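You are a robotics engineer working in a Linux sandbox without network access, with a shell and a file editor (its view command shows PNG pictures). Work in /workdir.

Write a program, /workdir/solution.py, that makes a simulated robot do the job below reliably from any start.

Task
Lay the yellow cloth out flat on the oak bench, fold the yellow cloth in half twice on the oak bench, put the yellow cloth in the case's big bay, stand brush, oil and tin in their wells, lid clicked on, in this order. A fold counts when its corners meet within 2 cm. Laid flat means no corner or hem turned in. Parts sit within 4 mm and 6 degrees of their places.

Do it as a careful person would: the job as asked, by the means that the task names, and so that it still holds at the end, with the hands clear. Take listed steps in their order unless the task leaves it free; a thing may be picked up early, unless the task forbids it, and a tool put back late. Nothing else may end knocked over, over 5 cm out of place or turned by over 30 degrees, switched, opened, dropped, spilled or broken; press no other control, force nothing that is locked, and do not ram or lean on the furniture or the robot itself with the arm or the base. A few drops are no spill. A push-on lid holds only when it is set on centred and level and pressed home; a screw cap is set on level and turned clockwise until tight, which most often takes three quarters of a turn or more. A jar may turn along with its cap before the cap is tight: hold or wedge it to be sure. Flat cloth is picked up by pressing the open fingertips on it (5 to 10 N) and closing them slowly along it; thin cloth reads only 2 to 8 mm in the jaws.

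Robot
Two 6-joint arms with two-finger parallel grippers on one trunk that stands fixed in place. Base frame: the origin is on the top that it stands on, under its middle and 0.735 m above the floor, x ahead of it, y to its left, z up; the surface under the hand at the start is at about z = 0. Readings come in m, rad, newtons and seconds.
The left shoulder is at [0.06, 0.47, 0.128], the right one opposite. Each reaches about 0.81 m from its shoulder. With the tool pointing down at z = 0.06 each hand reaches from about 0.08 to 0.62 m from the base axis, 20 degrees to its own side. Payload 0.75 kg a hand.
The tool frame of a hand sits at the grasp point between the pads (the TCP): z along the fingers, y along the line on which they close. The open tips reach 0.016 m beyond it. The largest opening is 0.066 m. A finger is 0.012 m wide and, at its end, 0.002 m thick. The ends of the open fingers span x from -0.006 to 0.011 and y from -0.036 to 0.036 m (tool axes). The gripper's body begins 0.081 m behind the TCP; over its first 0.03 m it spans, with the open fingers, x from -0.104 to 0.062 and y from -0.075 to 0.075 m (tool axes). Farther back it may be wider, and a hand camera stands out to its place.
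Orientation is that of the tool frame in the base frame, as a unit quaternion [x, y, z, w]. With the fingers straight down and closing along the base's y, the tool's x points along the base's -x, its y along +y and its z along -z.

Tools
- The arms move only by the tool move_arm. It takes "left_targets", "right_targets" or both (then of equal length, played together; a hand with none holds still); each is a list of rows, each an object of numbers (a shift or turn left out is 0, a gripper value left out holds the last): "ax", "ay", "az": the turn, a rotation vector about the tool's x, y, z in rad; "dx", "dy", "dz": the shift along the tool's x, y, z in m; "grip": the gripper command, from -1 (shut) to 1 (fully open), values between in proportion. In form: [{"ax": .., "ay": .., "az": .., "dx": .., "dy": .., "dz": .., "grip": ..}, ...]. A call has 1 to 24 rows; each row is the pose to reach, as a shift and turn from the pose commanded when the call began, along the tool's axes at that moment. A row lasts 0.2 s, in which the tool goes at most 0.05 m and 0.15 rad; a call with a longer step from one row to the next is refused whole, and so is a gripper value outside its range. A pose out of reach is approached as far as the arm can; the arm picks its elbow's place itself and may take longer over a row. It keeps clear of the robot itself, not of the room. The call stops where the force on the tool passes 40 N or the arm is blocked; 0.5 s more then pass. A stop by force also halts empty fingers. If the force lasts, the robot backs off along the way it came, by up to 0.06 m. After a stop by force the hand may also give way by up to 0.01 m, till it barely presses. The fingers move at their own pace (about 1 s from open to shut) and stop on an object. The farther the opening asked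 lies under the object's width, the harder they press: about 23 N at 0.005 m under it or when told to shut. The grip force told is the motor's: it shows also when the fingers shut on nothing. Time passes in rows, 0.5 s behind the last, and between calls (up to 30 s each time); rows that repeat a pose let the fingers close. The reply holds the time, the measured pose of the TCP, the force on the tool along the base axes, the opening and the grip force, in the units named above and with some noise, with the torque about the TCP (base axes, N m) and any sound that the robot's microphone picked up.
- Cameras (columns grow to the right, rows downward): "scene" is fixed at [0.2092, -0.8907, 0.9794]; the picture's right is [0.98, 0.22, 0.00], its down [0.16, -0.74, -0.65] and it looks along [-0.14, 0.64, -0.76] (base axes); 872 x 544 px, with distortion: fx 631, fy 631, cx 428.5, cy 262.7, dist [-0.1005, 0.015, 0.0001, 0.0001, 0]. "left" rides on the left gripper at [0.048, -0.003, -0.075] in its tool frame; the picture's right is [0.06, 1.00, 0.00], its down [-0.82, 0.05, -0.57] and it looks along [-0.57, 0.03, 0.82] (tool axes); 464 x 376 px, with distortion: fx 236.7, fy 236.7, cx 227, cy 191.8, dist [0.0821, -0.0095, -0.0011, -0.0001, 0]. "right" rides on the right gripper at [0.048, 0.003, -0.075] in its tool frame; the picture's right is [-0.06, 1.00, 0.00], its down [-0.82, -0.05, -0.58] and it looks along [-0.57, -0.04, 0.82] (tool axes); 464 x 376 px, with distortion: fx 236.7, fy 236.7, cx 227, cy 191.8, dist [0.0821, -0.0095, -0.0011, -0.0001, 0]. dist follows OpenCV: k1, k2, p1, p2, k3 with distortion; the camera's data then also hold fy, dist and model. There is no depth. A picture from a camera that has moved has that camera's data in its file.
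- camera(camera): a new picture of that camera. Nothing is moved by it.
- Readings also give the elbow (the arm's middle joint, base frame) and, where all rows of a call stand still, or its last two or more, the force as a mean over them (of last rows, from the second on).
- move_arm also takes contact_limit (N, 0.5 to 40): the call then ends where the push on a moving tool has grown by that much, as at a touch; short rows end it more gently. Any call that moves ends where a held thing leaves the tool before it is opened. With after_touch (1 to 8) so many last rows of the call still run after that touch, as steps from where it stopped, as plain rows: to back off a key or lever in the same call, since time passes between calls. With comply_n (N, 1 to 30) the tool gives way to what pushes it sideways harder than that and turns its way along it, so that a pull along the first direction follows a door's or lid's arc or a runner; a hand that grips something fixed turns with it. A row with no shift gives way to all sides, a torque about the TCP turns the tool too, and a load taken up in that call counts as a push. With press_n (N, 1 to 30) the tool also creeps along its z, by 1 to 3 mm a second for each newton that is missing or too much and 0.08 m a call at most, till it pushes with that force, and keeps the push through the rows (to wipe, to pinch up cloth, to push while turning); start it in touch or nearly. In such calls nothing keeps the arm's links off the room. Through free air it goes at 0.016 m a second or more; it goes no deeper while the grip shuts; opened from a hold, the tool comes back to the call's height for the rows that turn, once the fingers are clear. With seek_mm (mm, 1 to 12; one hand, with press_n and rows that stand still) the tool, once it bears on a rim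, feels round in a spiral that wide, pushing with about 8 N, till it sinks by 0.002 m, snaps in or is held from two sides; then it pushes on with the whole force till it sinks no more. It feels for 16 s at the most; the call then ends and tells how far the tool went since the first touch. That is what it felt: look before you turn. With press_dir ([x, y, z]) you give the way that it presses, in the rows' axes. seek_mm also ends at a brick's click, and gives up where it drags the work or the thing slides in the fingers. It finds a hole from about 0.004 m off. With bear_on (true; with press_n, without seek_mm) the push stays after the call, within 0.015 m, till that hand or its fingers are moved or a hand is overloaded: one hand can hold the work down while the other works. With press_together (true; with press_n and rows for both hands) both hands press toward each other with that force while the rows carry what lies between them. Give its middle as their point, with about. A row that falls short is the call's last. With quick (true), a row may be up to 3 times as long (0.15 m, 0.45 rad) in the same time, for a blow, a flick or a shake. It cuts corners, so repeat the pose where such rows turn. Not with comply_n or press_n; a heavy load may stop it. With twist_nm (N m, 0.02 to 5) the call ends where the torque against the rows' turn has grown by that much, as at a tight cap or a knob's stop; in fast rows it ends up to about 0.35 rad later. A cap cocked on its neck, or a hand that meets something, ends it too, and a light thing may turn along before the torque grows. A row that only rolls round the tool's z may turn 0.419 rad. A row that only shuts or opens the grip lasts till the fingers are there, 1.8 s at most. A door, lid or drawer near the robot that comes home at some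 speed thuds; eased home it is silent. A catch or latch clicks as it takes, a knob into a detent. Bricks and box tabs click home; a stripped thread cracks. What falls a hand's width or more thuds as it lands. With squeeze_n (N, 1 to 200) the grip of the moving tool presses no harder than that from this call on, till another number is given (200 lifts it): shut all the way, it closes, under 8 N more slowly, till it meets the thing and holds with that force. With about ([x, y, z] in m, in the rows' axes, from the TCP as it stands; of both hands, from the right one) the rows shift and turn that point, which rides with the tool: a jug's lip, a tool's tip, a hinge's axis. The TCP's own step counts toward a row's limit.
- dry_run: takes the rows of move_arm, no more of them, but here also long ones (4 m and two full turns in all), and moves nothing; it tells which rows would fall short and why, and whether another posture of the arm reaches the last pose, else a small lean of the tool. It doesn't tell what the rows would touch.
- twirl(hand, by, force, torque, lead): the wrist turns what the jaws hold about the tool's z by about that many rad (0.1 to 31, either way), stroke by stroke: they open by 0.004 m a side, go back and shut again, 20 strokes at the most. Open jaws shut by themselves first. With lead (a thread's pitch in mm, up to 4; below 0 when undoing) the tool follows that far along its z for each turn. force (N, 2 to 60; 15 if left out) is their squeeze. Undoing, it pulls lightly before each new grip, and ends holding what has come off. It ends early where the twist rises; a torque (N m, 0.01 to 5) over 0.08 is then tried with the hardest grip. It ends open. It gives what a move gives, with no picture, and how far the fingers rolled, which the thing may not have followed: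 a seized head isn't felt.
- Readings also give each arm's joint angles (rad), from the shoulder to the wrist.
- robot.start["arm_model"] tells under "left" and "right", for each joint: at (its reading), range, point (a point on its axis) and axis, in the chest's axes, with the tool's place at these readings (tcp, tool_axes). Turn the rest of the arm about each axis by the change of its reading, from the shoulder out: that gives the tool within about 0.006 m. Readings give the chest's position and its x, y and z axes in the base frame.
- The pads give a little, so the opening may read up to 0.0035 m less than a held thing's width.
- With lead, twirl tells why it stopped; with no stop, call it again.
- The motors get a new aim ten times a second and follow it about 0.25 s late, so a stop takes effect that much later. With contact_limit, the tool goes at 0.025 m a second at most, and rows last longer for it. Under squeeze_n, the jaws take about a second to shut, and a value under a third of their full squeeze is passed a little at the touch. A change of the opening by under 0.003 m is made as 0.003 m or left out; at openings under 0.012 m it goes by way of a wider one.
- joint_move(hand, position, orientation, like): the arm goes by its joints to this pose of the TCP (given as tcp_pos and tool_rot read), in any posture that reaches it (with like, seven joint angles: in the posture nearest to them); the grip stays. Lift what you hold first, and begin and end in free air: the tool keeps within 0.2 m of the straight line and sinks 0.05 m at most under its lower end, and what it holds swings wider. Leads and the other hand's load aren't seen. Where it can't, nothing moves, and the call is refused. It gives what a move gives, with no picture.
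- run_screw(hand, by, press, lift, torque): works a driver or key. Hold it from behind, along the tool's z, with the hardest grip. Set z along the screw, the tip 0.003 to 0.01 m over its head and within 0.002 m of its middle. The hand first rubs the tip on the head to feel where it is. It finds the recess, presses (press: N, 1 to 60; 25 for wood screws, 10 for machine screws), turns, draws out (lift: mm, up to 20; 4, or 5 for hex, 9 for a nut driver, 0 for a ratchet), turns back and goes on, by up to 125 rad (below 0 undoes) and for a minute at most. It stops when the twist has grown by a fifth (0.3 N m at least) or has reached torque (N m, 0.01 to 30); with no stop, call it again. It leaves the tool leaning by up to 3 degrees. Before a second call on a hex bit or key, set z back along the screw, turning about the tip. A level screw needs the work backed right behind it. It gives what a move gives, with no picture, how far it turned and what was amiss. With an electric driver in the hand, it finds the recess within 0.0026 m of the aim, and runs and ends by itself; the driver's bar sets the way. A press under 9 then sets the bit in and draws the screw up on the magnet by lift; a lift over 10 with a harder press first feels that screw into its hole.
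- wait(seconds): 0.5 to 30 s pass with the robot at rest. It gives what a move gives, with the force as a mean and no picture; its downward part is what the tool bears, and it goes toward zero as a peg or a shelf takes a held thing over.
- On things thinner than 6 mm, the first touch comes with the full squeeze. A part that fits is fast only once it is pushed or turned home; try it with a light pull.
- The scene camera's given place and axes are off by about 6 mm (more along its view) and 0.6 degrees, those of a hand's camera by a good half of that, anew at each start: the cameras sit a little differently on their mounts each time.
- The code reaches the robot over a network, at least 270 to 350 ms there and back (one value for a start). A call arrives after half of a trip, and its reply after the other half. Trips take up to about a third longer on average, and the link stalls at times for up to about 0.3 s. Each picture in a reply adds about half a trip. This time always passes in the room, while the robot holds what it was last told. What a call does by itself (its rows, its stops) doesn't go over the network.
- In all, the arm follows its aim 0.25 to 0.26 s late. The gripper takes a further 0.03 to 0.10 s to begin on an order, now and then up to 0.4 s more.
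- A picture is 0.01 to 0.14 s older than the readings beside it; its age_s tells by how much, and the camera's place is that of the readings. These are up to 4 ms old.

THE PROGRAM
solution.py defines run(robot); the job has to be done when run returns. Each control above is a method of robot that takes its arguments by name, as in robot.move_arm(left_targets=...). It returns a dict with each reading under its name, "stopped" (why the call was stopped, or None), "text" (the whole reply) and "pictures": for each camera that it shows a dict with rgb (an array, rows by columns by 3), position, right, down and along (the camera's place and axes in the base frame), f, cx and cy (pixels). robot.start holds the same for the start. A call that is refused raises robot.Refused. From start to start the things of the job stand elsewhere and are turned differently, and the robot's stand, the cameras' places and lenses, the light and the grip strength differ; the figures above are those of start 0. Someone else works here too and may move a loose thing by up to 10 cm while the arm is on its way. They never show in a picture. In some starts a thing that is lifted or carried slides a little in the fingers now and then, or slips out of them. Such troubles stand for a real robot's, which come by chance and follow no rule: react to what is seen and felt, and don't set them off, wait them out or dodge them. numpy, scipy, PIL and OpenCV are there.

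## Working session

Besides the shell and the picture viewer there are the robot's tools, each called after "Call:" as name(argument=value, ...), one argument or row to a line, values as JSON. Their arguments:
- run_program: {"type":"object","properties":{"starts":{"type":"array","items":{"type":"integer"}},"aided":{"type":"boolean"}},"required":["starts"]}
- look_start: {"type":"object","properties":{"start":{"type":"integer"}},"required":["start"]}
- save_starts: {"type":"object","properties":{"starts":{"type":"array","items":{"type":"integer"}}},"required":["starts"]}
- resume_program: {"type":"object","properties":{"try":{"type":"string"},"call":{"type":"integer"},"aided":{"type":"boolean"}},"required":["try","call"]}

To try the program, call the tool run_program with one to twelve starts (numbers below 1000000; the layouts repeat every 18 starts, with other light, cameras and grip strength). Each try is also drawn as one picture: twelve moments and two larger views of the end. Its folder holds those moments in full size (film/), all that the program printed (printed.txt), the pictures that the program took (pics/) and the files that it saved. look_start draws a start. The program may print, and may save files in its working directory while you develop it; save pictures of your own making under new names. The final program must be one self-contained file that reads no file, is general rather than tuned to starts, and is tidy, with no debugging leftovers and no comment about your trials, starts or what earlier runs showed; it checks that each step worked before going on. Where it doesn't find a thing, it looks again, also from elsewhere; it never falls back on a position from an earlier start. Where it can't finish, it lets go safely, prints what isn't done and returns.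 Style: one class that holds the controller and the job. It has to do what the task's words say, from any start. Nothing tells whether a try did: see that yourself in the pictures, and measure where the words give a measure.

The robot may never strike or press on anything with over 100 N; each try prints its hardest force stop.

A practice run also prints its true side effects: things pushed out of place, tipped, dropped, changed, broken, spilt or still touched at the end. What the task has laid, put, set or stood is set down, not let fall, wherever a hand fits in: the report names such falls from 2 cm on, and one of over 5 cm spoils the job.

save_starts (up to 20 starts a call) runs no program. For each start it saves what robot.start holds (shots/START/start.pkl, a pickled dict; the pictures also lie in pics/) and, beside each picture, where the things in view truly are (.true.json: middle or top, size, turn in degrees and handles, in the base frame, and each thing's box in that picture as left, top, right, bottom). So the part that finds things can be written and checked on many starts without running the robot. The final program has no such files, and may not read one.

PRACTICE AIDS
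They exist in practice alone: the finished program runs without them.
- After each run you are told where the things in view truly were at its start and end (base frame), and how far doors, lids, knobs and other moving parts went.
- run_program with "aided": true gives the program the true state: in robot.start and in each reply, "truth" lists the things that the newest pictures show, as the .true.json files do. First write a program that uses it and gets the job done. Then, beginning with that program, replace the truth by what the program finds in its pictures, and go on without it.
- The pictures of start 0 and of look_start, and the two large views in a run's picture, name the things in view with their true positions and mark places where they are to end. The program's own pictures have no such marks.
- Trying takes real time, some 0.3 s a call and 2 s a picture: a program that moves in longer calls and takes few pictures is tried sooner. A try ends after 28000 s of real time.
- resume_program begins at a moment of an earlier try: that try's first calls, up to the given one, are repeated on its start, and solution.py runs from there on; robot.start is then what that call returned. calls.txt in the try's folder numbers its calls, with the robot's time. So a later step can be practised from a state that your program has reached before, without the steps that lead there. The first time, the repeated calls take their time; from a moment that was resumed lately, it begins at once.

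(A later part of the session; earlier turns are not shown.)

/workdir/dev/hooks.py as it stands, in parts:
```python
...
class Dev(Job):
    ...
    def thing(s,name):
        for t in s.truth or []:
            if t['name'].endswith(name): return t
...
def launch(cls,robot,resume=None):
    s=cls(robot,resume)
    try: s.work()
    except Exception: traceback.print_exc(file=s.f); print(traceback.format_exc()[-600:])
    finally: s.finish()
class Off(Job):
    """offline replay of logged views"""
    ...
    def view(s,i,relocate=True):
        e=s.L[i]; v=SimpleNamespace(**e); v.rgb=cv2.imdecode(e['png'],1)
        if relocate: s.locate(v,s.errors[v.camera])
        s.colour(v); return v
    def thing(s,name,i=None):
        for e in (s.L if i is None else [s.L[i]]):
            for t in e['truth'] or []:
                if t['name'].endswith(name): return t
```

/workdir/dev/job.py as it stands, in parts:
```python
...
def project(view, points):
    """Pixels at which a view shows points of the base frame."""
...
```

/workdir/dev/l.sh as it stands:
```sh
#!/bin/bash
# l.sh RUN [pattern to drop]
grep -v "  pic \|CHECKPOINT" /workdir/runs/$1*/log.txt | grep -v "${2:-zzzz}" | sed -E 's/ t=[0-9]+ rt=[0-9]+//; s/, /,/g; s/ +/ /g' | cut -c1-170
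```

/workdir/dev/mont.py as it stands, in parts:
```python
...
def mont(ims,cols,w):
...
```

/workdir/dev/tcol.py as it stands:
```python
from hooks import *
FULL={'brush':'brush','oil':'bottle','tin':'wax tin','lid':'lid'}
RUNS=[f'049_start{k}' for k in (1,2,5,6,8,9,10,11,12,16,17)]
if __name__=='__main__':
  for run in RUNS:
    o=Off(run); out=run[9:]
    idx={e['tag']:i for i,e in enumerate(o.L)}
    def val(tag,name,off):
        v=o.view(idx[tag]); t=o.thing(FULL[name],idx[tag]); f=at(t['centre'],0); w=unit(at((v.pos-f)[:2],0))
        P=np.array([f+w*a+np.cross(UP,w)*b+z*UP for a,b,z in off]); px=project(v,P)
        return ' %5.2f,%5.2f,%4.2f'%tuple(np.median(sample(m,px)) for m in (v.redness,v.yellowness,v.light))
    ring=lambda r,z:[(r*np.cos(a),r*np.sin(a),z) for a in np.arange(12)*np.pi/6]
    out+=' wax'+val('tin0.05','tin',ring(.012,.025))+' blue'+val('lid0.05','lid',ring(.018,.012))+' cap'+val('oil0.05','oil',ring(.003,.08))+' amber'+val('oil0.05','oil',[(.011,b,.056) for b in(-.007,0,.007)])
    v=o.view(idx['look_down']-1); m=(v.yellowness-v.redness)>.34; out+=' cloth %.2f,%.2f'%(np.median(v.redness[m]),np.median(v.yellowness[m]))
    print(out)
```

Call:
run_program(
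  starts=[0,5,7,8,9,10,17],
  aided=true,
)

```text
start 0: the program ran to its end; ended at 341 s after 181 calls; force stops 0; side effects: none; picture: runs/050_start0/film.png
truly, at the start (base frame, m): yellow cloth middle [0.263, 0.084, 0.017], its own corners [[0.242, 0.12, 0.005], [0.179, 0.042, 0.001], [0.315, 0.001, 0.001], [0.354, 0.211, 0.001]], 30% lying open; oak bench top [0.225, 0.035, 0.0], turned -90.0 degrees; case's big bay top [0.287, -0.29, 0.005], turned -90.0 degrees; small wax tin middle [0.319, 0.235, 0.013], turned 169.0 degrees; small oil bottle middle [0.348, 0.383, 0.04], turned 137.0 degrees; round polish brush middle [0.129, 0.34, 0.032], turned -48.0 degrees; small wax tin lid middle [0.096, 0.184, 0.006], turned 71.0 degrees; small carton of corners middle [0.59, -0.481, 0.025], turned -86.0 degrees; small carton of zip pulls middle [0.59, -0.403, 0.029], turned -90.0 degrees; small carton of sliders middle [0.59, -0.325, 0.033], turned -93.0 degrees; care case middle [0.24, -0.29, 0.016], turned -90.0 degrees; small carton of toggles middle [0.59, 0.331, 0.025], turned -85.0 degrees; small carton of clasps middle [0.59, 0.409, 0.029], turned -93.0 degrees; small carton of strap ends middle [0.59, 0.487, 0.033], turned -91.0 degrees
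truly, at the end (base frame, m): yellow cloth middle [0.262, 0.079, 0.016], its own corners [[0.239, 0.121, 0.007], [0.179, 0.043, 0.001], [0.315, 0.0, 0.001], [0.356, 0.208, 0.001]], 31% lying open; oak bench top [0.225, 0.035, 0.0], turned -90.0 degrees; case's big bay top [0.287, -0.29, 0.005], turned -90.0 degrees; small wax tin middle [0.338, 0.502, 0.013], turned -143.0 degrees; small oil bottle middle [0.13, -0.264, 0.033], turned 178.0 degrees; round polish brush middle [0.128, -0.358, 0.037], turned -71.0 degrees; small wax tin lid middle [0.414, 0.451, 0.006], turned 150.0 degrees; small carton of strap ends middle [0.59, 0.487, 0.033], turned -91.0 degrees; small carton of clasps middle [0.59, 0.409, 0.029], turned -93.0 degrees; small carton of key rings middle [0.59, 0.565, 0.025], turned -86.0 degrees; small carton of toggles middle [0.59, 0.331, 0.025], turned -85.0 degrees; small carton of sliders middle [0.59, -0.325, 0.033], turned -93.0 degrees; small carton of zip pulls middle [0.59, -0.403, 0.029], turned -90.0 degrees; small carton of corners middle [0.59, -0.481, 0.025], turned -86.0 degrees; care case middle [0.24, -0.29, 0.016], turned -90.0 degrees
r/dev/hooks.py", line 62, in launch
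    try: s.work()
         ~~~~~~^^
  File "solution.py", line 18, in work
    for n in ('brush','oil','tin','lid'): s.pack(n); s.ck(n)
                                          ~~~~~~^^^
  File "/workdir/dev/job.py", line 1837, in pack
    elif self.seat(plan):
         ~~~~~~~~~^^^^^^
  File "/workdir/dev/job.py", line 1827, in seat
    self.find(name)
    ~~~~~~~~~^^^^^^
  File "/workdir/dev/job.py", line 1526, in find
    raise Unfinished(f"the {missing[0]} was not found standing on the bench")
job.Unfinished: the oil was not found standing on the bench

start 5: the program ran to its end; ended at 484 s after 261 calls; force stops 0; side effects: none; picture: runs/050_start5/film.png
truly, at the start (base frame, m): yellow cloth middle [0.269, 0.05, 0.014], its own corners [[0.238, 0.076, 0.001], [0.211, -0.003, 0.001], [0.359, 0.028, 0.001], [0.29, 0.2, 0.002]], 33% lying open; case's big bay top [0.287, -0.29, 0.005], turned -90.0 degrees; small wax tin middle [0.04, 0.143, 0.013], turned -170.0 degrees; small oil bottle middle [0.092, 0.254, 0.04], turned -79.0 degrees; round polish brush middle [0.123, 0.165, 0.032], turned 13.0 degrees; small wax tin lid middle [0.352, 0.395, 0.006], turned 38.0 degrees; small carton of corners middle [0.59, -0.481, 0.025], turned -86.0 degrees; small carton of zip pulls middle [0.59, -0.403, 0.029], turned -90.0 degrees; small carton of sliders middle [0.59, -0.325, 0.033], turned -93.0 degrees; small carton of toggles middle [0.59, 0.331, 0.025], turned -85.0 degrees; care case middle [0.24, -0.29, 0.016], turned -90.0 degrees; small carton of clasps middle [0.59, 0.409, 0.029], turned -93.0 degrees; small carton of strap ends middle [0.59, 0.487, 0.033], turned -91.0 degrees
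truly, at the end (base frame, m): yellow cloth middle [0.269, 0.05, 0.014], its own corners [[0.238, 0.076, 0.001], [0.211, -0.003, 0.001], [0.359, 0.028, 0.001], [0.29, 0.2, 0.002]], 33% lying open; round polish brush middle [0.127, -0.358, 0.037], turned -6.0 degrees; small wax tin lid middle [0.126, -0.224, 0.026], turned -71.0 degrees; small carton of strap ends middle [0.59, 0.487, 0.033], turned -91.0 degrees; small carton of clasps middle [0.59, 0.409, 0.029], turned -93.0 degrees; small carton of corners middle [0.59, -0.481, 0.025], turned -86.0 degrees; small carton of key rings middle [0.59, 0.565, 0.025], turned -86.0 degrees; small carton of toggles middle [0.59, 0.331, 0.025], turned -85.0 degrees; small carton of zip pulls middle [0.59, -0.403, 0.029], turned -90.0 degrees; small carton of sliders middle [0.59, -0.325, 0.033], turned -93.0 degrees; care case middle [0.239, -0.29, 0.016], turned -90.0 degrees

start 7: the program ran to its end; ended at 589 s after 295 calls; force stops 0; side effects: none; picture: runs/050_start7/film.png
truly, at the start (base frame, m): yellow cloth middle [0.212, 0.015, 0.014], its own corners [[0.174, 0.025, 0.001], [0.156, -0.068, 0.001], [0.34, -0.016, 0.001], [0.203, 0.177, 0.001]], 37% lying open; oak bench top [0.225, 0.035, 0.0], turned -90.0 degrees; case's big bay top [0.287, -0.29, 0.005], turned -90.0 degrees; small wax tin middle [0.245, 0.31, 0.013], turned -106.0 degrees; small oil bottle middle [0.242, 0.413, 0.04], turned 41.0 degrees; round polish brush middle [0.06, 0.328, 0.032], turned -37.0 degrees; small wax tin lid middle [0.359, 0.243, 0.006], turned 74.0 degrees; small carton of corners middle [0.59, -0.481, 0.025], turned -86.0 degrees; small carton of zip pulls middle [0.59, -0.403,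 0.029], turned -90.0 degrees; small carton of sliders middle [0.59, -0.325, 0.033], turned -93.0 degrees; care case middle [0.24, -0.29, 0.016], turned -90.0 degrees; small carton of toggles middle [0.59, 0.331, 0.025], turned -85.0 degrees
truly, at the end (base frame, m): yellow cloth middle [0.212, 0.015, 0.014], its own corners [[0.174, 0.025, 0.001], [0.156, -0.068, 0.001], [0.34, -0.016, 0.001], [0.203, 0.177, 0.001]], 37% lying open; case's big bay top [0.287, -0.29, 0.005], turned -90.0 degrees; small wax tin middle [0.341, 0.401, 0.013], turned -79.0 degrees; small oil bottle middle [0.381, -0.019, 0.04], turned 8.0 degrees; round polish brush middle [0.128, -0.359, 0.037], turned 114.0 degrees; small wax tin lid middle [0.44, 0.401, 0.006], turned 101.0 degrees; care case middle [0.24, -0.29, 0.016], turned -90.0 degrees; small carton of sliders middle [0.59, -0.325, 0.033], turned -93.0 degrees; small carton of toggles middle [0.59, 0.331, 0.025], turned -85.0 degrees; small carton of zip pulls middle [0.59, -0.403, 0.029], turned -90.0 degrees; small carton of corners middle [0.59, -0.481, 0.025], turned -86.0 degrees
Traceback (most recent call last):
  File "/workdir/dev/hooks.py", line 62, in launch
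    try: s.work()
         ~~~~~~^^
  File "solution.py", line 18, in work
    for n in ('brush','oil','tin','lid'): s.pack(n); s.ck(n)
                                          ~~~~~~^^^
  File "/workdir/dev/job.py", line 1839, in pack
    raise Unfinished(f"the {name} could not be put in its place")
job.Unfinished: the oil could not be put in its place

start 8: the program ran to its end; ended at 80 s after 39 calls; force stops 0; side effects: none; picture: runs/050_start8/film.png
truly, at the start (base frame, m): yellow cloth middle [0.224, 0.049, 0.014], its own corners [[0.177, 0.051, 0.001], [0.182, -0.042, 0.001], [0.294, 0.039, 0.001], [0.223, 0.197, 0.033]], 34% lying open; case's big bay top [0.287, -0.29, 0.005], turned -90.0 degrees; small wax tin middle [0.216, 0.214, 0.013], turned 43.0 degrees; small oil bottle middle [0.116, 0.186, 0.04], turned 18.0 degrees; round polish brush middle [0.38, 0.422, 0.032], turned -7.0 degrees; small wax tin lid middle [0.303, 0.369, 0.006], turned -85.0 degrees; small carton of toggles middle [0.59, 0.331, 0.025], turned -85.0 degrees; small carton of clasps middle [0.59, 0.409, 0.029], turned -93.0 degrees; small carton of corners middle [0.59, -0.481, 0.025], turned -86.0 degrees; small carton of zip pulls middle [0.59, -0.403, 0.029], turned -90.0 degrees; small carton of strap ends middle [0.59, 0.487, 0.033], turned -91.0 degrees; small carton of sliders middle [0.59, -0.325, 0.033], turned -93.0 degrees; care case middle [0.24, -0.29, 0.016], turned -90.0 degrees; small carton of key rings middle [0.59, 0.565, 0.025], turned -86.0 degrees
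truly, at the end (base frame, m): yellow cloth middle [0.224, 0.049, 0.014], its own corners [[0.177, 0.051, 0.001], [0.182, -0.042, 0.001], [0.294, 0.039, 0.001], [0.223, 0.197, 0.033]], 34% lying open; oak bench top [0.225, 0.035, 0.0], turned -90.0 degrees; case's big bay top [0.287, -0.29, 0.005], turned -90.0 degrees; small wax tin middle [0.216, 0.214, 0.013], turned 43.0 degrees; small oil bottle middle [0.116, 0.186, 0.04], turned 18.0 degrees; round polish brush middle [0.38, 0.422, 0.032], turned -7.0 degrees; small wax tin lid middle [0.303, 0.369, 0.006], turned -85.0 degrees; small carton of strap ends middle [0.59, 0.487, 0.033], turned -91.0 degrees; small carton of clasps middle [0.59, 0.409, 0.029], turned -93.0 degrees; small carton of key rings middle [0.59, 0.565, 0.025], turned -86.0 degrees; small carton of sliders middle [0.59, -0.325, 0.033], turned -93.0 degrees; small carton of toggles middle [0.59, 0.331, 0.025], turned -85.0 degrees; small carton of zip pulls middle [0.59, -0.403, 0.029], turned -90.0 degrees; small carton of corners middle [0.59, -0.481, 0.025], turned -86.0 degrees; care case middle [0.24, -0.29, 0.016], turned -90.0 degrees
Traceback (most recent call last):
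  File "/workdir/dev/hooks.py", line 62, in launch
    try: s.work()
         ~~~~~~^^
  File "solution.py", line 6, in work
    s.find(*THINGS)
    ~~~~~~^^^^^^^^^
  File "/workdir/dev/job.py", line 1526, in find
    raise Unfinished(f"the {missing[0]} was not found standing on the bench")
job.Unfinished: the tin was not found standing on the bench

start 9: the program ran to its end; ended at 86 s after 41 calls; force stops 0; side effects: none; picture: runs/050_start9/film.png
truly, at the start (base frame, m): yellow cloth middle [0.219, 0.029, 0.017], its own corners [[0.166, 0.058, 0.001], [0.142, -0.066, 0.007], [0.296, -0.007, 0.001], [0.281, 0.181, 0.001]], 37% lying open; oak bench top [0.225, 0.035, 0.0], turned -90.0 degrees; case's big bay top [0.287, -0.29, 0.005], turned -90.0 degrees; small wax tin middle [0.379, 0.227, 0.013], turned -161.0 degrees; small oil bottle middle [0.161, 0.368, 0.04], turned 134.0 degrees; round polish brush middle [0.117, 0.259, 0.032], turned 60.0 degrees; small wax tin lid middle [0.209, 0.193, 0.006], turned -87.0 degrees; small carton of corners middle [0.59, -0.481, 0.025], turned -86.0 degrees; small carton of zip pulls middle [0.59, -0.403, 0.029], turned -90.0 degrees; small carton of sliders middle [0.59, -0.325, 0.033], turned -93.0 degrees; care case middle [0.24, -0.29, 0.016], turned -90.0 degrees; small carton of toggles middle [0.59, 0.331, 0.025], turned -85.0 degrees
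truly, at the end (base frame, m): yellow cloth middle [0.219, 0.029, 0.017], its own corners [[0.166, 0.058, 0.001], [0.142, -0.066, 0.007], [0.296, -0.007, 0.001], [0.281, 0.181, 0.001]], 37% lying open; oak bench top [0.225, 0.035, 0.0], turned -90.0 degrees; case's big bay top [0.287, -0.29, 0.005], turned -90.0 degrees; small wax tin middle [0.379, 0.227, 0.013], turned -161.0 degrees; small oil bottle middle [0.161, 0.368, 0.04], turned 134.0 degrees; round polish brush middle [0.117, 0.259, 0.032], turned 60.0 degrees; small wax tin lid middle [0.209, 0.193, 0.006], turned -87.0 degrees; small carton of strap ends middle [0.59, 0.487, 0.033], turned -91.0 degrees; small carton of clasps middle [0.59, 0.409, 0.029], turned -93.0 degrees; small carton of key rings middle [0.59, 0.565, 0.025], turned -86.0 degrees; small carton of toggles middle [0.59, 0.331, 0.025], turned -85.0 degrees; small carton of sliders middle [0.59, -0.325, 0.033], turned -93.0 degrees; small carton of zip pulls middle [0.59, -0.403, 0.029], turned -90.0 degrees; small carton of corners middle [0.59, -0.481, 0.025], turned -86.0 degrees; care case middle [0.24, -0.29, 0.016], turned -90.0 degrees
Traceback (most recent call last):
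  File "/workdir/dev/hooks.py", line 62, in launch
    try: s.work()
         ~~~~~~^^
  File "solution.py", line 6, in work
    s.find(*THINGS)
    ~~~~~~^^^^^^^^^
  File "/workdir/dev/job.py", line 1526, in find
    raise Unfinished(f"the {missing[0]} was not found standing on the bench")
job.Unfinished: the oil was not found standing on the bench

start 10: the program ran to its end; ended at 659 s after 339 calls; force stops 0; side effects: none; picture: runs/050_start10/film.png
truly, at the start (base frame, m): yellow cloth middle [0.237, 0.038, 0.014], its own corners [[0.213, 0.06, 0.001], [0.175, -0.023, 0.001], [0.283, -0.038, 0.004], [0.299, 0.182, 0.001]], 31% lying open; oak bench top [0.225, 0.035, 0.0], turned -90.0 degrees; case's big bay top [0.287, -0.29, 0.005], turned -90.0 degrees; small wax tin middle [0.194, 0.485, 0.013], turned 169.0 degrees; small oil bottle middle [0.456, 0.225, 0.04], turned -51.0 degrees; round polish brush middle [0.377, 0.348, 0.032], turned -132.0 degrees; small wax tin lid middle [0.128, 0.203, 0.006], turned -17.0 degrees; small carton of corners middle [0.59, -0.481, 0.025], turned -86.0 degrees; small carton of zip pulls middle [0.59, -0.403, 0.029], turned -90.0 degrees; small carton of sliders middle [0.59, -0.325, 0.033], turned -93.0 degrees; small carton of clasps middle [0.59, 0.409, 0.029], turned -93.0 degrees; small carton of toggles middle [0.59, 0.331, 0.025], turned -85.0 degrees; small carton of strap ends middle [0.59, 0.487, 0.033], turned -91.0 degrees; care case middle [0.24, -0.29, 0.016], turned -90.0 degrees; small carton of key rings middle [0.59, 0.565, 0.025], turned -86.0 degrees
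truly, at the end (base frame, m): yellow cloth middle [0.237, 0.038, 0.014], its own corners [[0.213, 0.06, 0.001], [0.175, -0.023, 0.001], [0.283, -0.038, 0.005], [0.299, 0.182, 0.001]], 31% lying open; oak bench top [0.225, 0.035, 0.0], turned -90.0 degrees; case's big bay top [0.287, -0.29, 0.005], turned -90.0 degrees; small wax tin middle [0.128, -0.224, 0.018], turned 159.0 degrees; small oil bottle middle [0.128, -0.294, 0.045], turned -142.0 degrees; round polish brush middle [0.129, -0.357, 0.037], turned 145.0 degrees; small wax tin lid middle [0.135, -0.218, 0.032], turned -58.0 degrees; small carton of strap ends middle [0.59, 0.487, 0.033], turned -91.0 degrees; small carton of clasps middle [0.59, 0.409, 0.029], turned -93.0 degrees; small carton of key rings middle [0.59, 0.565, 0.025], turned -86.0 degrees; small carton of toggles middle [0.59, 0.331, 0.025], turned -85.0 degrees; small carton of sliders middle [0.59, -0.325, 0.033], turned -93.0 degrees; small carton of zip pulls middle [0.59, -0.403, 0.029], turned -90.0 degrees; small carton of corners middle [0.59, -0.481, 0.025], turned -86.0 degrees; care case middle [0.24, -0.29, 0.016], turned -90.0 degrees
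r/dev/hooks.py", line 62, in launch
    try: s.work()
         ~~~~~~^^
  File "solution.py", line 18, in work
    for n in ('brush','oil','tin','lid'): s.pack(n); s.ck(n)
                                          ~~~~~~^^^
  File "/workdir/dev/job.py", line 1837, in pack
    elif self.seat(plan):
         ~~~~~~~~~^^^^^^
  File "/workdir/dev/job.py", line 1827, in seat
    self.find(name)
    ~~~~~~~~~^^^^^^
  File "/workdir/dev/job.py", line 1526, in find
    raise Unfinished(f"the {missing[0]} was not found standing on the bench")
job.Unfinished: the lid was not found standing on the bench

start 17: the program ran to its end; ended at 483 s after 272 calls; force stops 0; side effects: none; picture: runs/050_start17/film.png
truly, at the start (base frame, m): yellow cloth middle [0.214, 0.026, 0.017], its own corners [[0.172, 0.055, 0.001], [0.147, -0.029, 0.001], [0.288, 0.006, 0.001], [0.263, 0.172, 0.001]], 31% lying open; oak bench top [0.225, 0.035, 0.0], turned -90.0 degrees; case's big bay top [0.287, -0.29, 0.005], turned -90.0 degrees; small wax tin middle [0.193, 0.395, 0.013], turned -166.0 degrees; small oil bottle middle [0.345, 0.344, 0.04], turned -14.0 degrees; round polish brush middle [0.406, 0.202, 0.032], turned 122.0 degrees; small wax tin lid middle [0.09, 0.212, 0.006], turned -169.0 degrees; small carton of corners middle [0.59, -0.481, 0.025], turned -86.0 degrees; small carton of zip pulls middle [0.59, -0.403, 0.029], turned -90.0 degrees; small carton of sliders middle [0.59, -0.325, 0.033], turned -93.0 degrees; care case middle [0.24, -0.29, 0.016], turned -90.0 degrees; small carton of toggles middle [0.59, 0.331, 0.025], turned -85.0 degrees; small carton of clasps middle [0.59, 0.409, 0.029], turned -93.0 degrees
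truly, at the end (base frame, m): yellow cloth middle [0.214, 0.026, 0.017], its own corners [[0.172, 0.055, 0.001], [0.147, -0.029, 0.001], [0.288, 0.006, 0.001], [0.263, 0.172, 0.001]], 31% lying open; case's big bay top [0.287, -0.29, 0.005], turned -90.0 degrees; small wax tin middle [0.193, 0.395, 0.013], turned -166.0 degrees; small oil bottle middle [0.163, -0.083, 0.04], turned -69.0 degrees; round polish brush middle [0.129, -0.359, 0.037], turned 63.0 degrees; small wax tin lid middle [0.228, 0.5, 0.006], turned -78.0 degrees; care case middle [0.24, -0.29, 0.016], turned -90.0 degrees; small carton of strap ends middle [0.59, 0.487, 0.033], turned -91.0 degrees; small carton of clasps middle [0.59, 0.409, 0.029], turned -93.0 degrees; small carton of key rings middle [0.59, 0.565, 0.025], turned -86.0 degrees; small carton of toggles middle [0.59, 0.331, 0.025], turned -85.0 degrees; small carton of sliders middle [0.59, -0.325, 0.033], turned -93.0 degrees; small carton of zip pulls middle [0.59, -0.403, 0.029], turned -90.0 degrees; small carton of corners middle [0.59, -0.481, 0.025], turned -86.0 degrees
Traceback (most recent call last):
  File "/workdir/dev/hooks.py", line 62, in launch
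    try: s.work()
         ~~~~~~^^
  File "solution.py", line 18, in work
    for n in ('brush','oil','tin','lid'): s.pack(n); s.ck(n)
                                          ~~~~~~^^^
  File "/workdir/dev/job.py", line 1839, in pack
    raise Unfinished(f"the {name} could not be put in its place")
job.Unfinished: the oil could not be put in its place
```

```bash
cd /workdir; sed -i 's/print(traceback.format_exc()\[-600:\])/print(traceback.format_exc().strip().split("\\n")[-1][:100])/' dev/hooks.py; dev/l.sh 050_start5 "carry \|at grasp" | sed -n '5,200p' | cut -c1-150
```

```text
[6] sight tin 0.71 [0.0461 0.136 0. ]
[8] sight tin 0.97 [0.0411 0.1378 0. ]
[8] sight lid 0.05 [0.0281 0.169 0. ]
[8] sight oil 0.9 [0.0971 0.247 0. ]
[10] sight oil 0.98 [0.1044 0.2495 0. ]
[10] sight brush 0.59 [0.1271 0.157 0. ]
[12] sight brush 0.6 [0.1268 0.1567 0. ]
[14] sight lid 0.12 [ 0.0081 -0.05 0. ]
[16] sight lid 0.19 [0.0335 0.3957 0. ]
[19] sight lid 0.71 [0.361 0.3922 0. ]
[21] sight lid 0.78 [0.3655 0.3925 0. ]
[21] FOUND tin [42,137,0] true [40,143,13]
[21] FOUND lid [365,391,0] true [352,395,6]
[21] FOUND oil [105,251,0] true [92,254,40]
[21] FOUND brush [128,158,0] true [123,165,32]
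[23] shift oil left [0.105 0.2507 0. ] [0.24 0.4 0. ] -1.37 0.0 0.012
[25] sight oil 1.0 [0.105 0.2507 0. ]
[33] closed oil true [98,255,0] tilt 0 model [105,251,0] open 0.0286 F [0.6,-0.1,5.7]
[34] carried oil true [226,404,11] tilt 0 model [239,402,11] open 0.0286 F [6.3,-3.0,-1.4]
[35] down oil true [229,402,0] tilt 0 model [242,400,0] open 0.0286 F [-2.9,3.1,16.2]
[37] released oil true [229,402,0] tilt 0 model [240,400,74] open 0.0396 F [1.3,-0.6,-5.6]
[37] shift brush left [0.1278 0.158 0. ] [0.24 0.5 0. ] -1.36 0.0 0.012
[39] sight brush 0.85 [0.1278 0.158 0. ]
[44] closed brush true [121,165,0] tilt 0 model [129,158,0] open 0.0268 F [0.4,-1.2,2.0]
[46] carried brush true [226,499,10] tilt 1 model [243,501,11] open 0.0268 F [6.6,0.7,-2.5]
[47] down brush true [224,499,0] tilt 0 model [241,502,0] open 0.0268 F [-2.6,3.2,18.7]
[49] released brush true [224,499,0] tilt 0 model [236,501,70] open 0.0358 F [1.6,-0.4,-5.1]
[49] shift tin left [0.042 0.1366 0. ] [0.34 0.5 0. ] -1.02 0.0 0.0114
[51] sight tin 0.99 [0.045 0.1366 0. ]
[59] closed tin true [38,141,0] tilt 0 model [46,136,0] open 0.0507 F [-2.2,-2.1,5.9]
[61] carried tin true [324,500,10] tilt 0 model [340,501,9] open 0.0507 F [-6.5,-2.4,1.3]
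[62] down tin true [327,500,0] tilt 0 model [342,501,-1] open 0.0507 F [-1.6,1.7,13.7]
[64] released tin true [327,500,0] tilt 0 model [343,501,93] open 0.0616 F [1.8,-0.6,-4.3]
[66] relay [ 0.16 -0.07] 0.0660948754600699
[68] case [-1.2 -0. 1. ] 136 149 59.0
[68] shift brush left [0.2411 0.502 0. ] [ 0.16 -0.07 0. ] 0.18 0.0 0.012
[70] sight brush 0.68 [0.2381 0.499 0. ]
[76] closed brush true [224,497,0] tilt 0 model [239,499,0] open 0.0268 F [2.8,0.5,0.2]
[80] carried brush true [153,-64,14] tilt 0 model [158,-70,11] open 0.0268 F [-3.0,13.2,-1.6]
[81] down brush true [153,-65,0] tilt 0 model [158,-71,-2] open 0.0268 F [-0.1,-1.6,3.9]
[83] released brush true [153,-64,0] tilt 0 model [160,-71,71] open 0.0358 F [-2.3,12.6,-3.4]
[84] seat brush [ 0.1583 -0.0707 0. ] 1.33 -0.15 0.009 1.0
[86] sight brush 0.69 [ 0.1583 -0.0677 0. ]
[94] closed brush true [152,-64,0] tilt 0 model [159,-68,0] open 0.0261 F [0.8,3.0,7.1]
[96] carried brush true [128,-357,45] tilt 0 model [132,-360,44] open 0.0261 F [2.1,4.9,-2.0] OFF [-1,1] case [240,-290],-90.0
[98] sight brush 0.13 [ 0.1277 -0.363 0.0421]
[98] case [ 1.2 0.6 11.8] 53 69 29.0
[103] lined up brush true [128,-359,26] tilt 0 model [133,-362,25] open 0.0261 F [-2.3,-3.8,-2.8] OFF [-1,-1] case [240,-290],-90.0
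[104] in brush true [128,-358,15] tilt 0 model [133,-361,14] open 0.0261 F [0.5,-0.6,4.2] OFF [-1,0] case [240,-290],-90.0
[105] floor brush true [127,-358,5] tilt 0 model [132,-361,3] open 0.0261 F [-1.9,-1.0,10.5] OFF [-2,0] case [240,-290],-90.0
[107] released brush true [127,-358,5] tilt 0 model [132,-361,70] open 0.0362 F [1.0,1.0,-6.1] OFF [-2,0] case [240,-290],-90.0
[109] case [ 0.3 -0.3 -10.8] 121 137 60.0
[109] well red 0.0
[109] sight brush 0.0 [ 0.1369 -0.3536 0.02 ]
[109] shift oil left [0.2417 0.4002 0. ] [ 0.16 -0.07 0. ] -0.37 0.0 0.012
[111] sight oil 0.96 [0.2447 0.3972 0. ]
[119] closed oil true [228,399,0] tilt 0 model [244,396,0] open 0.0281 F [0.8,0.5,7.2]
[122] carried oil true [154,-62,11] tilt 0 model [160,-70,9] open 0.0279 F [-1.5,12.9,-1.5]
[123] down oil true [153,-61,1] tilt 0 model [159,-70,-2] open 0.0279 F [0.7,-1.8,2.7]
[125] released oil true [153,-61,0] tilt 0 model [156,-69,75] open 0.0399 F [-1.9,12.5,-3.1]
[126] seat oil [ 0.1591 -0.0695 0. ] 1.33 0.0 0.0118 1.4
[128] sight oil 0.89 [ 0.1591 -0.0635 0. ]
[136] closed oil true [153,-61,0] tilt 0 model [160,-64,0] open 0.0286 F [1.1,2.5,6.7]
[137] carried oil true [128,-294,44] tilt 0 model [133,-297,43] open 0.0286 F [2.3,4.0,-2.7] OFF [-1,1] case [240,-290],-90.0
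[140] sight oil 0.09 [ 0.144 -0.3125 0.0413]
[140] case [0.5 0.1 1.9] 29 31 24.0
[142] carried oil true [153,-60,9] tilt 0 model [160,-63,11] open 0.0286 F [2.8,9.1,-1.1]
[147] sight oil 0.89 [ 0.16 -0.0634 0. ]
[149] case [-1.5 -0.5 -1.4] 137 151 59.0
[149] seat oil [ 0.1597 -0.0621 0. ] 1.33 0.0 0.0118 1.4
[151] sight oil 0.94 [ 0.1597 -0.0621 0. ]
[159] closed oil true [152,-58,0] tilt 0 model [159,-62,0] open 0.0286 F [-0.6,-0.1,6.0]
[160] carried oil true [126,-294,45] tilt 0 model [131,-297,44] open 0.0286 F [1.3,6.4,-0.6] OFF [-3,1] case [240,-290],-90.0
[164] sight oil 0.26 [ 0.1312 -0.296 0.042 ]
[164] case [1.9 0.6 2.1] 30 34 26.0
[169] lined up oil true [127,-295,27] tilt 0 model [132,-298,25] open 0.0286 F [1.7,3.4,1.7] OFF [-2,0] case [240,-290],-90.0
[170] in oil true [128,-295,16] tilt 0 model [133,-298,15] open 0.0286 F [-0.8,2.5,4.7] OFF [-1,0] case [240,-290],-90.0
[171] floor oil true [127,-295,5] tilt 1 model [133,-298,4] open 0.0286 F [0.8,-0.4,11.2] OFF [-2,0] case [240,-290],-90.0
[173] released oil true [128,-295,5] tilt 0 model [132,-300,75] open 0.0396 F [-0.7,1.2,-5.7] OFF [-1,0] case [240,-290],-90.0
[175] case [-0.5 -1.6 -4.5] 80 83 53.0
[175] sight oil 0.5 [ 0.133 -0.2987 0.004 ]
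[175] in place oil [-0.4 -1.2 0. ]
[175] shift tin left [0.3424 0.5013 0. ] [ 0.16 -0.07 0. ] 0.11 0.0 0.012
[177] sight tin 0.99 [0.3424 0.4983 0. ]
[183] closed tin true [327,498,0] tilt 0 model [343,499,0] open 0.0507 F [-2.0,0.0,1.8]
[187] carried tin true [153,-63,12] tilt 0 model [158,-70,11] open 0.0507 F [-0.1,-1.9,2.2]
[188] down tin true [153,-64,0] tilt 0 model [159,-70,-1] open 0.0507 F [0.1,-3.0,8.4]
[190] released tin true [153,-64,0] tilt 0 model [159,-70,90] open 0.0616 F [-1.9,9.4,-3.7]
[191] seat tin [ 0.1586 -0.0701 0. ] 1.33 0.0 0.0035 0.78
[193] sight tin 0.94 [ 0.1586 -0.0671 0. ]
[200] closed tin true [152,-64,0] tilt 0 model [160,-67,0] open 0.0508 F [0.3,1.3,6.5]
[201] carried tin true [127,-224,45] tilt 0 model [133,-227,45] open 0.0508 F [2.1,6.1,-3.2] OFF [-2,1] case [240,-290],-90.0
[203] sight tin 0.36 [ 0.1318 -0.2312 0.0419]
[203] case [ 0.3 0.3 -10.6] 42 45 28.0
[208] lined up tin true [127,-224,25] tilt 0 model [134,-228,25] open 0.0508 F [0.3,-1.8,-4.5] OFF [-2,1] case [240,-290],-90.0
[209] in tin true [128,-224,16] tilt 0 model [134,-227,15] open 0.0508 F [0.1,1.1,3.9] OFF [-1,1] case [240,-290],-90.0
[210] floor tin true [127,-224,5] tilt 0 model [134,-227,4] open 0.0508 F [0.7,1.3,4.3] OFF [-2,1] case [240,-290],-90.0
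[212] released tin true [126,-224,5] tilt 0 model [135,-227,94] open 0.0619 F [-0.5,1.6,-3.9] OFF [-2,1] case [239,-290],-90.0
[214] case [-1.4 -0.6 6.8] 88 93 57.0
[214] sight tin 1.0 [ 0.1326 -0.2286 0.004 ]
[214] in place tin [1.3 0.8 0. ]
[214] shift lid left [0.3647 0.3908 0. ] [ 0.16 -0.07 0. ] -0.25 0.0 0.0118
[216] sight lid 0.93 [0.3647 0.3908 0. ]
[222] closed lid true [351,392,0] tilt 0 model [364,391,0] open 0.0548 F [-3.0,0.6,1.2]
[225] carried lid true [154,-64,13] tilt 0 model [157,-69,12] open 0.0548 F [0.5,-1.8,3.3]
[226] down lid true [155,-66,0] tilt 0 model [159,-71,-1] open 0.0548 F [0.4,-6.0,12.3]
[228] released lid true [155,-66,0] tilt 0 model [161,-71,104] open 0.0658 F [-2.4,13.9,-4.4]
[229] seat lid [ 0.1589 -0.0711 0. ] 1.33 0.0 0.0058 0.77
[231] sight lid 0.94 [ 0.1619 -0.0711 0. ]
[239] closed lid true [154,-66,0] tilt 0 model [161,-70,0] open 0.0559 F [0.5,3.3,8.9]
[240] carried lid true [129,-223,45] tilt 1 model [134,-227,45] open 0.0559 F [1.9,6.7,-1.8] OFF [3,1] case [239,-290],-90.0
[243] sight lid 0.84 [ 0.1324 -0.2265 0.0418]
[243] in hand [0.5 1.8 0. ]
[243] case [-0.3 0.8 -0.3] 43 51 27.0
[248] lined up lid true [127,-225,35] tilt 0 model [133,-228,34] open 0.0559 F [-0.7,-3.8,-1.5] OFF [1,-1] case [239,-290],-90.0
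[249] in lid true [127,-224,24] tilt 1 model [133,-227,24] open 0.0559 F [0.7,0.7,4.0] OFF [1,0] case [239,-290],-90.0
[251] released lid true [126,-224,22] tilt 0 model [133,-227,104] open 0.066 F [0.8,-0.3,-5.0] OFF [0,0] case [239,-290],-90.0
[253] case [ 0.1 -1. -0.4] 79 80 48.0
[253] sight lid 0.8 [ 0.1307 -0.2279 0.024 ]
[253] in place lid [-2.8 -0.2 4. ]
[258] ! ['heard: snap']
[258] press 12 right [ 0.1333 -0.2285 0.0337] off [ 0.6 0.4 -12.3] F [-0.4,-4.9,35.7] open 0.0 18.5
[258] pressed lid true [126,-224,20] tilt 0 model [133,-227,30] open 0.0 F [-0.4,-4.9,35.7] OFF [0,1] case [239,-290],-90.0
[261] final tin None model [133,-229,4]
[261] final lid ([126,-224,26],0,[0.02,0.032]) model [130,-229,24]
[261] final oil ([127,-295,45],0,[0.005,0.085]) model [130,-301,4]
[261] final brush ([127,-358,37],0,[0.005,0.069]) model [130,-363,4]
[261] END
```

```bash
cd /workdir; dev/l.sh 050_start0 "carry \|at grasp\|down \|released\|closed" | awk '/seat oil/{f=1} f' | cut -c1-150 | head -40; echo ======7; dev/l.sh 050_start7 "carry \|at grasp\|down \|released\|closed" | awk '/seat brush/{f=1} f' | grep "case \[\|sight\|!" | grep -v true | cut -c1-90 | head -14;  echo ======17; dev/l.sh 050_start17 "carry \|at grasp\|down \|released\|closed" | awk '/seat brush/{f=1} f' | grep "case \[\|sight\|!" | grep -v true | cut -c1-90 | head -14; echo =====10;  dev/l.sh 050_start10 "carry \|at grasp" | awk '/seat lid/{f=1} f' | cut -c1-150 | head -30
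```

```text
[127] seat oil [ 0.2203 -0.0817 0. ] 1.18 0.0 0.0118 1.4
[129] sight oil 0.92 [ 0.2203 -0.0787 0. ]
[136] carried oil true [130,-296,46] tilt 0 model [132,-295,44] open 0.0286 F [3.5,6.7,-2.8] OFF [2,-1] case [240,-290],-90.0
[138] sight oil 0.1 [ 0.1409 -0.307 0.042 ]
[138] case [ 0.4 1.8 14.6] 30 32 25.0
[141] lined up oil true [127,-297,27] tilt 0 model [129,-295,25] open 0.0286 F [-0.6,0.9,3.8] OFF [-2,-2] case [240,-290],-90.0
[142] in oil true [129,-296,17] tilt 1 model [131,-295,16] open 0.0286 F [-2.2,-1.6,9.8] OFF [1,-1] case [240,-290],-90.0
[143] floor oil true [131,-285,8] tilt 19 model [132,-285,9] open 0.0288 F [-1.2,4.6,17.4] OFF [3,10] case [240,-290],-90.0
[147] case [ -0.2 -2.2 -18.4] 81 84 55.0
[147] sight oil 0.19 [ 0.13 -0.3035 0.004 ]
[147] in place oil None
[149] sight oil 0.21 [ 0.102 -0.2985 0.02 ]
[151] sight oil 0.13 [ 0.117 -0.2925 0.02 ]
[154] sight oil 0.07 [0.5231 0.34 0. ]
[156] sight oil 0.14 [0.0291 0.088 0. ]
[158] sight oil 0.12 [0.0515 0.0897 0. ]
[161] sight oil 0.12 [0.142 0.4642 0. ]
[163] sight oil 0.1 [0.329 0.408 0. ]
[165] sight oil 0.06 [0.2564 0.1072 0. ]
[168] sight oil 0.23 [ 0.1511 -0.323 0.02 ]
[170] sight oil 0.09 [ 0.527 -0.359 0. ]
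[172] sight oil 0.13 [ 0.0801 -0.053 0. ]
[174] sight oil 0.21 [ 0.2135 -0.3007 0.02 ]
[177] sight oil 0.14 [ 0.148 -0.4562 0. ]
[179] sight oil 0.09 [ 0.518 -0.271 0. ]
[181] sight oil 0.05 [ 0.2954 -0.0092 0. ]
Traceback (most recent call last):
 File "/workdir/dev/hooks.py",line 62,in launch
 try: s.work()
 ~~~~~~^^
 File "solution.py",line 18,in work
 for n in ('brush','oil','tin','lid'): s.pack(n); s.ck(n)
 ~~~~~~^^^
 File "/workdir/dev/job.py",line 1837,in pack
 elif self.seat(plan):
 ~~~~~~~~~^^^^^^
 File "/workdir/dev/job.py",line 1827,in seat
 self.find(name)
 ~~~~~~~~~^^^^^^
 File "/workdir/dev/job.py",line 1526,in find
======7
[79] sight brush 0.67 [ 0.389 -0.004 0. ]
[87] sight brush 0.79 [ 0.3903 -0.0034 0. ]
[96] sight brush 0.11 [ 0.1356 -0.3516 0.0418]
[96] case [ 0.4 0.6 17.5] 54 63 31.0
[104] case [ 0.2 -0.5 -17. ] 115 126 57.0
[104] sight brush 0.05 [ 0.1333 -0.3548 0.02 ]
[106] sight oil 0.97 [0.244 0.4117 0. ]
[120] sight oil 0.96 [0.3894 0.0023 0. ]
[132] sight oil 0.45 [ 0.1245 -0.292 0.0411]
[132] case [ 0.6 1.6 13.8] 22 28 20.0
[141] sight oil 0.99 [ 0.3821 -0.0043 0. ]
[143] case [-0.4 -0.2 -0.4] 120 143 52.0
[146] sight oil 0.87 [ 0.3831 -0.0048 0. ]
[155] sight oil 0.45 [ 0.1234 -0.2917 0.0413]
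======17
[88] sight brush 0.67 [ 0.1705 -0.091 0. ]
[100] sight brush 0.05 [ 0.1406 -0.3499 0.0412]
[100] case [ 1.3 1.1 19.1] 44 56 27.0
[111] case [ 0.1 -0.7 -20.3] 125 131 61.0
[111] sight brush 0.03 [ 0.1354 -0.3518 0.02 ]
[113] sight oil 1.0 [0.3648 0.3991 0. ]
[128] sight oil 0.98 [ 0.1692 -0.091 0. ]
[137] sight oil 0.09 [ 0.1205 -0.3014 0.0413]
[137] case [ 0.7 -1.4 -14.2] 26 27 21.0
[144] sight oil 1.0 [ 0.1696 -0.0876 0. ]
[146] case [-1.8 -0.6 1.6] 128 142 55.0
[148] sight oil 0.99 [ 0.1697 -0.0885 0. ]
[156] sight oil 0.08 [ 0.1332 -0.2941 0.0425]
[156] case [ 2.6 0.2 -7.3] 26 28 22.0
=====10
[286] seat lid [ 0.1293 -0.1003 0. ] 1.39 0.0 0.006 0.78
[288] sight lid 0.99 [ 0.1293 -0.1003 0. ]
[294] closed lid true [127,-100,0] tilt 0 model [128,-100,0] open 0.055 F [-0.8,-5.6,1.3]
[295] carried lid true [130,-222,41] tilt 3 model [130,-221,45] open 0.0548 F [1.8,6.4,-1.6] OFF [2,2] case [240,-290],-90.0
[298] sight lid 0.66 [ 0.1295 -0.2253 0.041 ]
[298] in hand [-2.1 -1. 0. ]
[298] case [ 1.1 0.8 -5. ] 36 37 22.0
[300] lined up lid true [133,-221,29] tilt 3 model [131,-222,34] open 0.0548 F [-1.4,-1.7,-0.8] OFF [5,3] case [240,-290],-90.0
[301] in lid true [135,-218,18] tilt 15 model [133,-219,28] open 0.055 F [0.1,0.9,14.9] OFF [7,6] case [240,-290],-90.0
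[303] released lid true [135,-218,17] tilt 18 model [135,-221,105] open 0.0659 F [0.0,-0.7,-5.0] OFF [7,6] case [240,-290],-90.0
[305] case [-1.6 -0.7 0.4] 63 76 38.0
[305] sight lid 0.34 [ 0.1364 -0.2161 0.024 ]
[305] in place lid None
[307] sight lid 0.1 [ 0.1564 -0.2921 0.02 ]
[309] sight lid 0.07 [ 0.1474 -0.3041 0.02 ]
[312] sight lid 0.03 [0.0311 0.289 0. ]
[314] sight lid 0.1 [-0.0519 -0.005 0. ]
[316] sight lid 0.16 [0.1145 0.4077 0. ]
[319] sight lid 0.22 [0.136 0.4372 0. ]
[321] sight lid 0.01 [ 0.284 -0.009 0. ]
[323] sight lid 0.0 [0.2294 0.0922 0. ]
[326] sight lid 0.06 [ 0.0641 -0.245 0. ]
[328] sight lid 0.01 [ 0.41 -0.194 0. ]
[330] sight lid 0.1 [-0.0549 0.004 0. ]
[332] sight lid 0.23 [ 0.0395 -0.3937 0. ]
[335] sight lid 0.19 [ 0.145 -0.4502 0. ]
[337] sight lid 0.0 [ 0.251 -0.154 0. ]
[339] sight lid 0.01 [ 0.3824 -0.2642 0.02 ]
Traceback (most recent call last):
 File "/workdir/dev/hooks.py",line 62,in launch
```

```bash
cd /workdir; dev/l.sh 050_start8 | grep "sight tin\|tight"; dev/l.sh 050_start9 | grep "sight oil\|tight"; cd dev; python3 - <<'EOF'
from tcol import *
from mont import mont
ims=[]
for run,n in (('050_start8','tin'),('050_start9','oil')):
  o=Off(run); f=at(o.thing(FULL[n])['centre'],0)
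  for i,e in enumerate(o.L):
    if e['tag']=='find' and e['camera']=='left':
      v=o.view(i); im=v.rgb[...,::-1].copy(); u,w=project(v,f); cv2.circle(im,(int(u),int(w)),30,(255,0,0),1); ims.append((im,f'{run[9:]}:{i}'))
cv2.imwrite('/workdir/tmp/a.png',mont(ims,5,330))
EOF
```

```text
[6] sight tin 0.37 [0.2081 0.205 0. ]
[10] sight tin 0.12 [0.2271 0.019 0. ]
[12] sight tin 0.36 [0.2105 0.2127 0. ]
[15] sight tin 0.02 [0.406 0.4462 0. ]
[21] sight tin 0.21 [0.284 0.03 0. ]
[23] sight tin 0.15 [0.2234 0.1252 0. ]
[26] sight tin 0.08 [ 0.3281 -0.362 0.02 ]
[28] sight tin 0.08 [ 0.32 -0.341 0.02 ]
[30] sight tin 0.24 [0.2181 0.01 0. ]
[32] sight tin 0.23 [0.2195 0.0083 0. ]
[35] sight tin 0.07 [ 0.241 -0.3242 0.02 ]
[37] sight tin 0.23 [0.284 0.056 0. ]
[39] sight tin 0.23 [ 0.1844 -0.0872 0. ]
[10] sight oil 0.09 [0.5231 0.343 0. ]
[16] sight oil 0.13 [0.0801 0.055 0. ]
[18] sight oil 0.17 [0.1475 0.3747 0. ]
[21] sight oil 0.16 [0.136 0.4702 0. ]
[23] sight oil 0.06 [0.371 0.54 0. ]
[25] sight oil 0.08 [0.2594 0.0532 0. ]
[28] sight oil 0.12 [ 0.1871 -0.233 0.02 ]
[30] sight oil 0.11 [ 0.527 -0.359 0. ]
[32] sight oil 0.13 [ 0.0801 -0.053 0. ]
[34] sight oil 0.14 [ 0.2135 -0.2557 0.02 ]
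[37] sight oil 0.1 [ 0.157 -0.4442 0. ]
[39] sight oil 0.1 [ 0.503 -0.295 0. ]
[41] sight oil 0.07 [ 0.3854 -0.2582 0.02 ]
```

View /workdir/tmp/a.png

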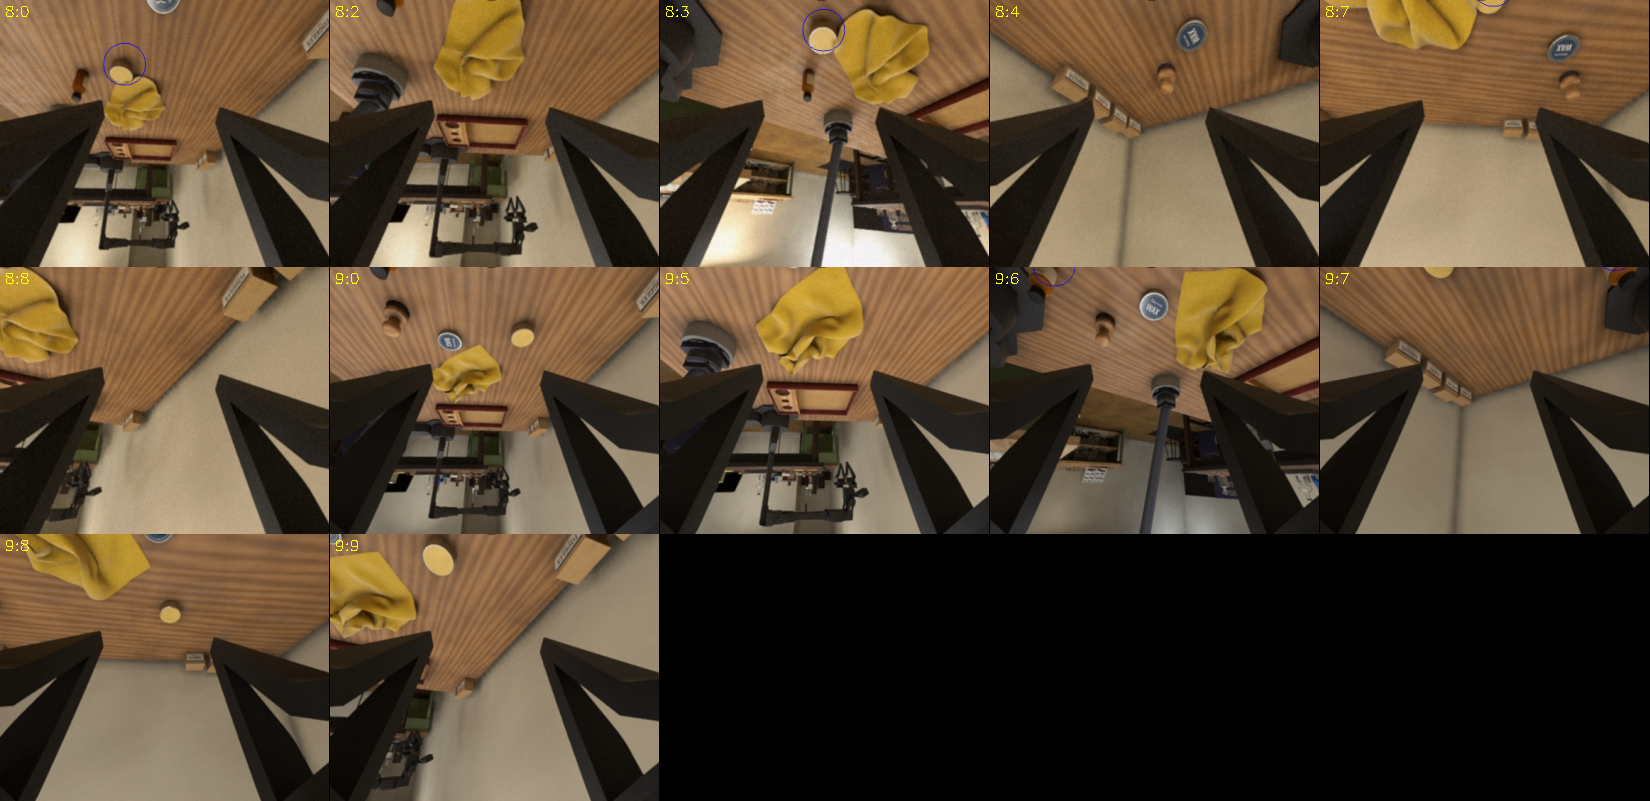

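```bash
cd /workdir/dev; cat > tin.py <<'EOF'
from tcol import *
from mont import mont
ims=[]
for run in sys.argv[1].split(','):
  o=Off('050_start'+run); seen=set()
  for i,e in enumerate(o.L):
    if e['tag']=='line_up':
      v=o.view(i); n=min(THINGS,key=lambda n:abs(THINGS[n].width-.0015-v.opening))
      if n in seen: continue
      seen.add(n); im=v.rgb[...,::-1].copy()
      ims.append((im[40:290,110:350],f'{run}:{i} {n}'))
cv2.imwrite('/workdir/tmp/a.png',mont(ims,6,270))
EOF
python3 tin.py 0,5,7,10,17
```

```text
(no output)
```

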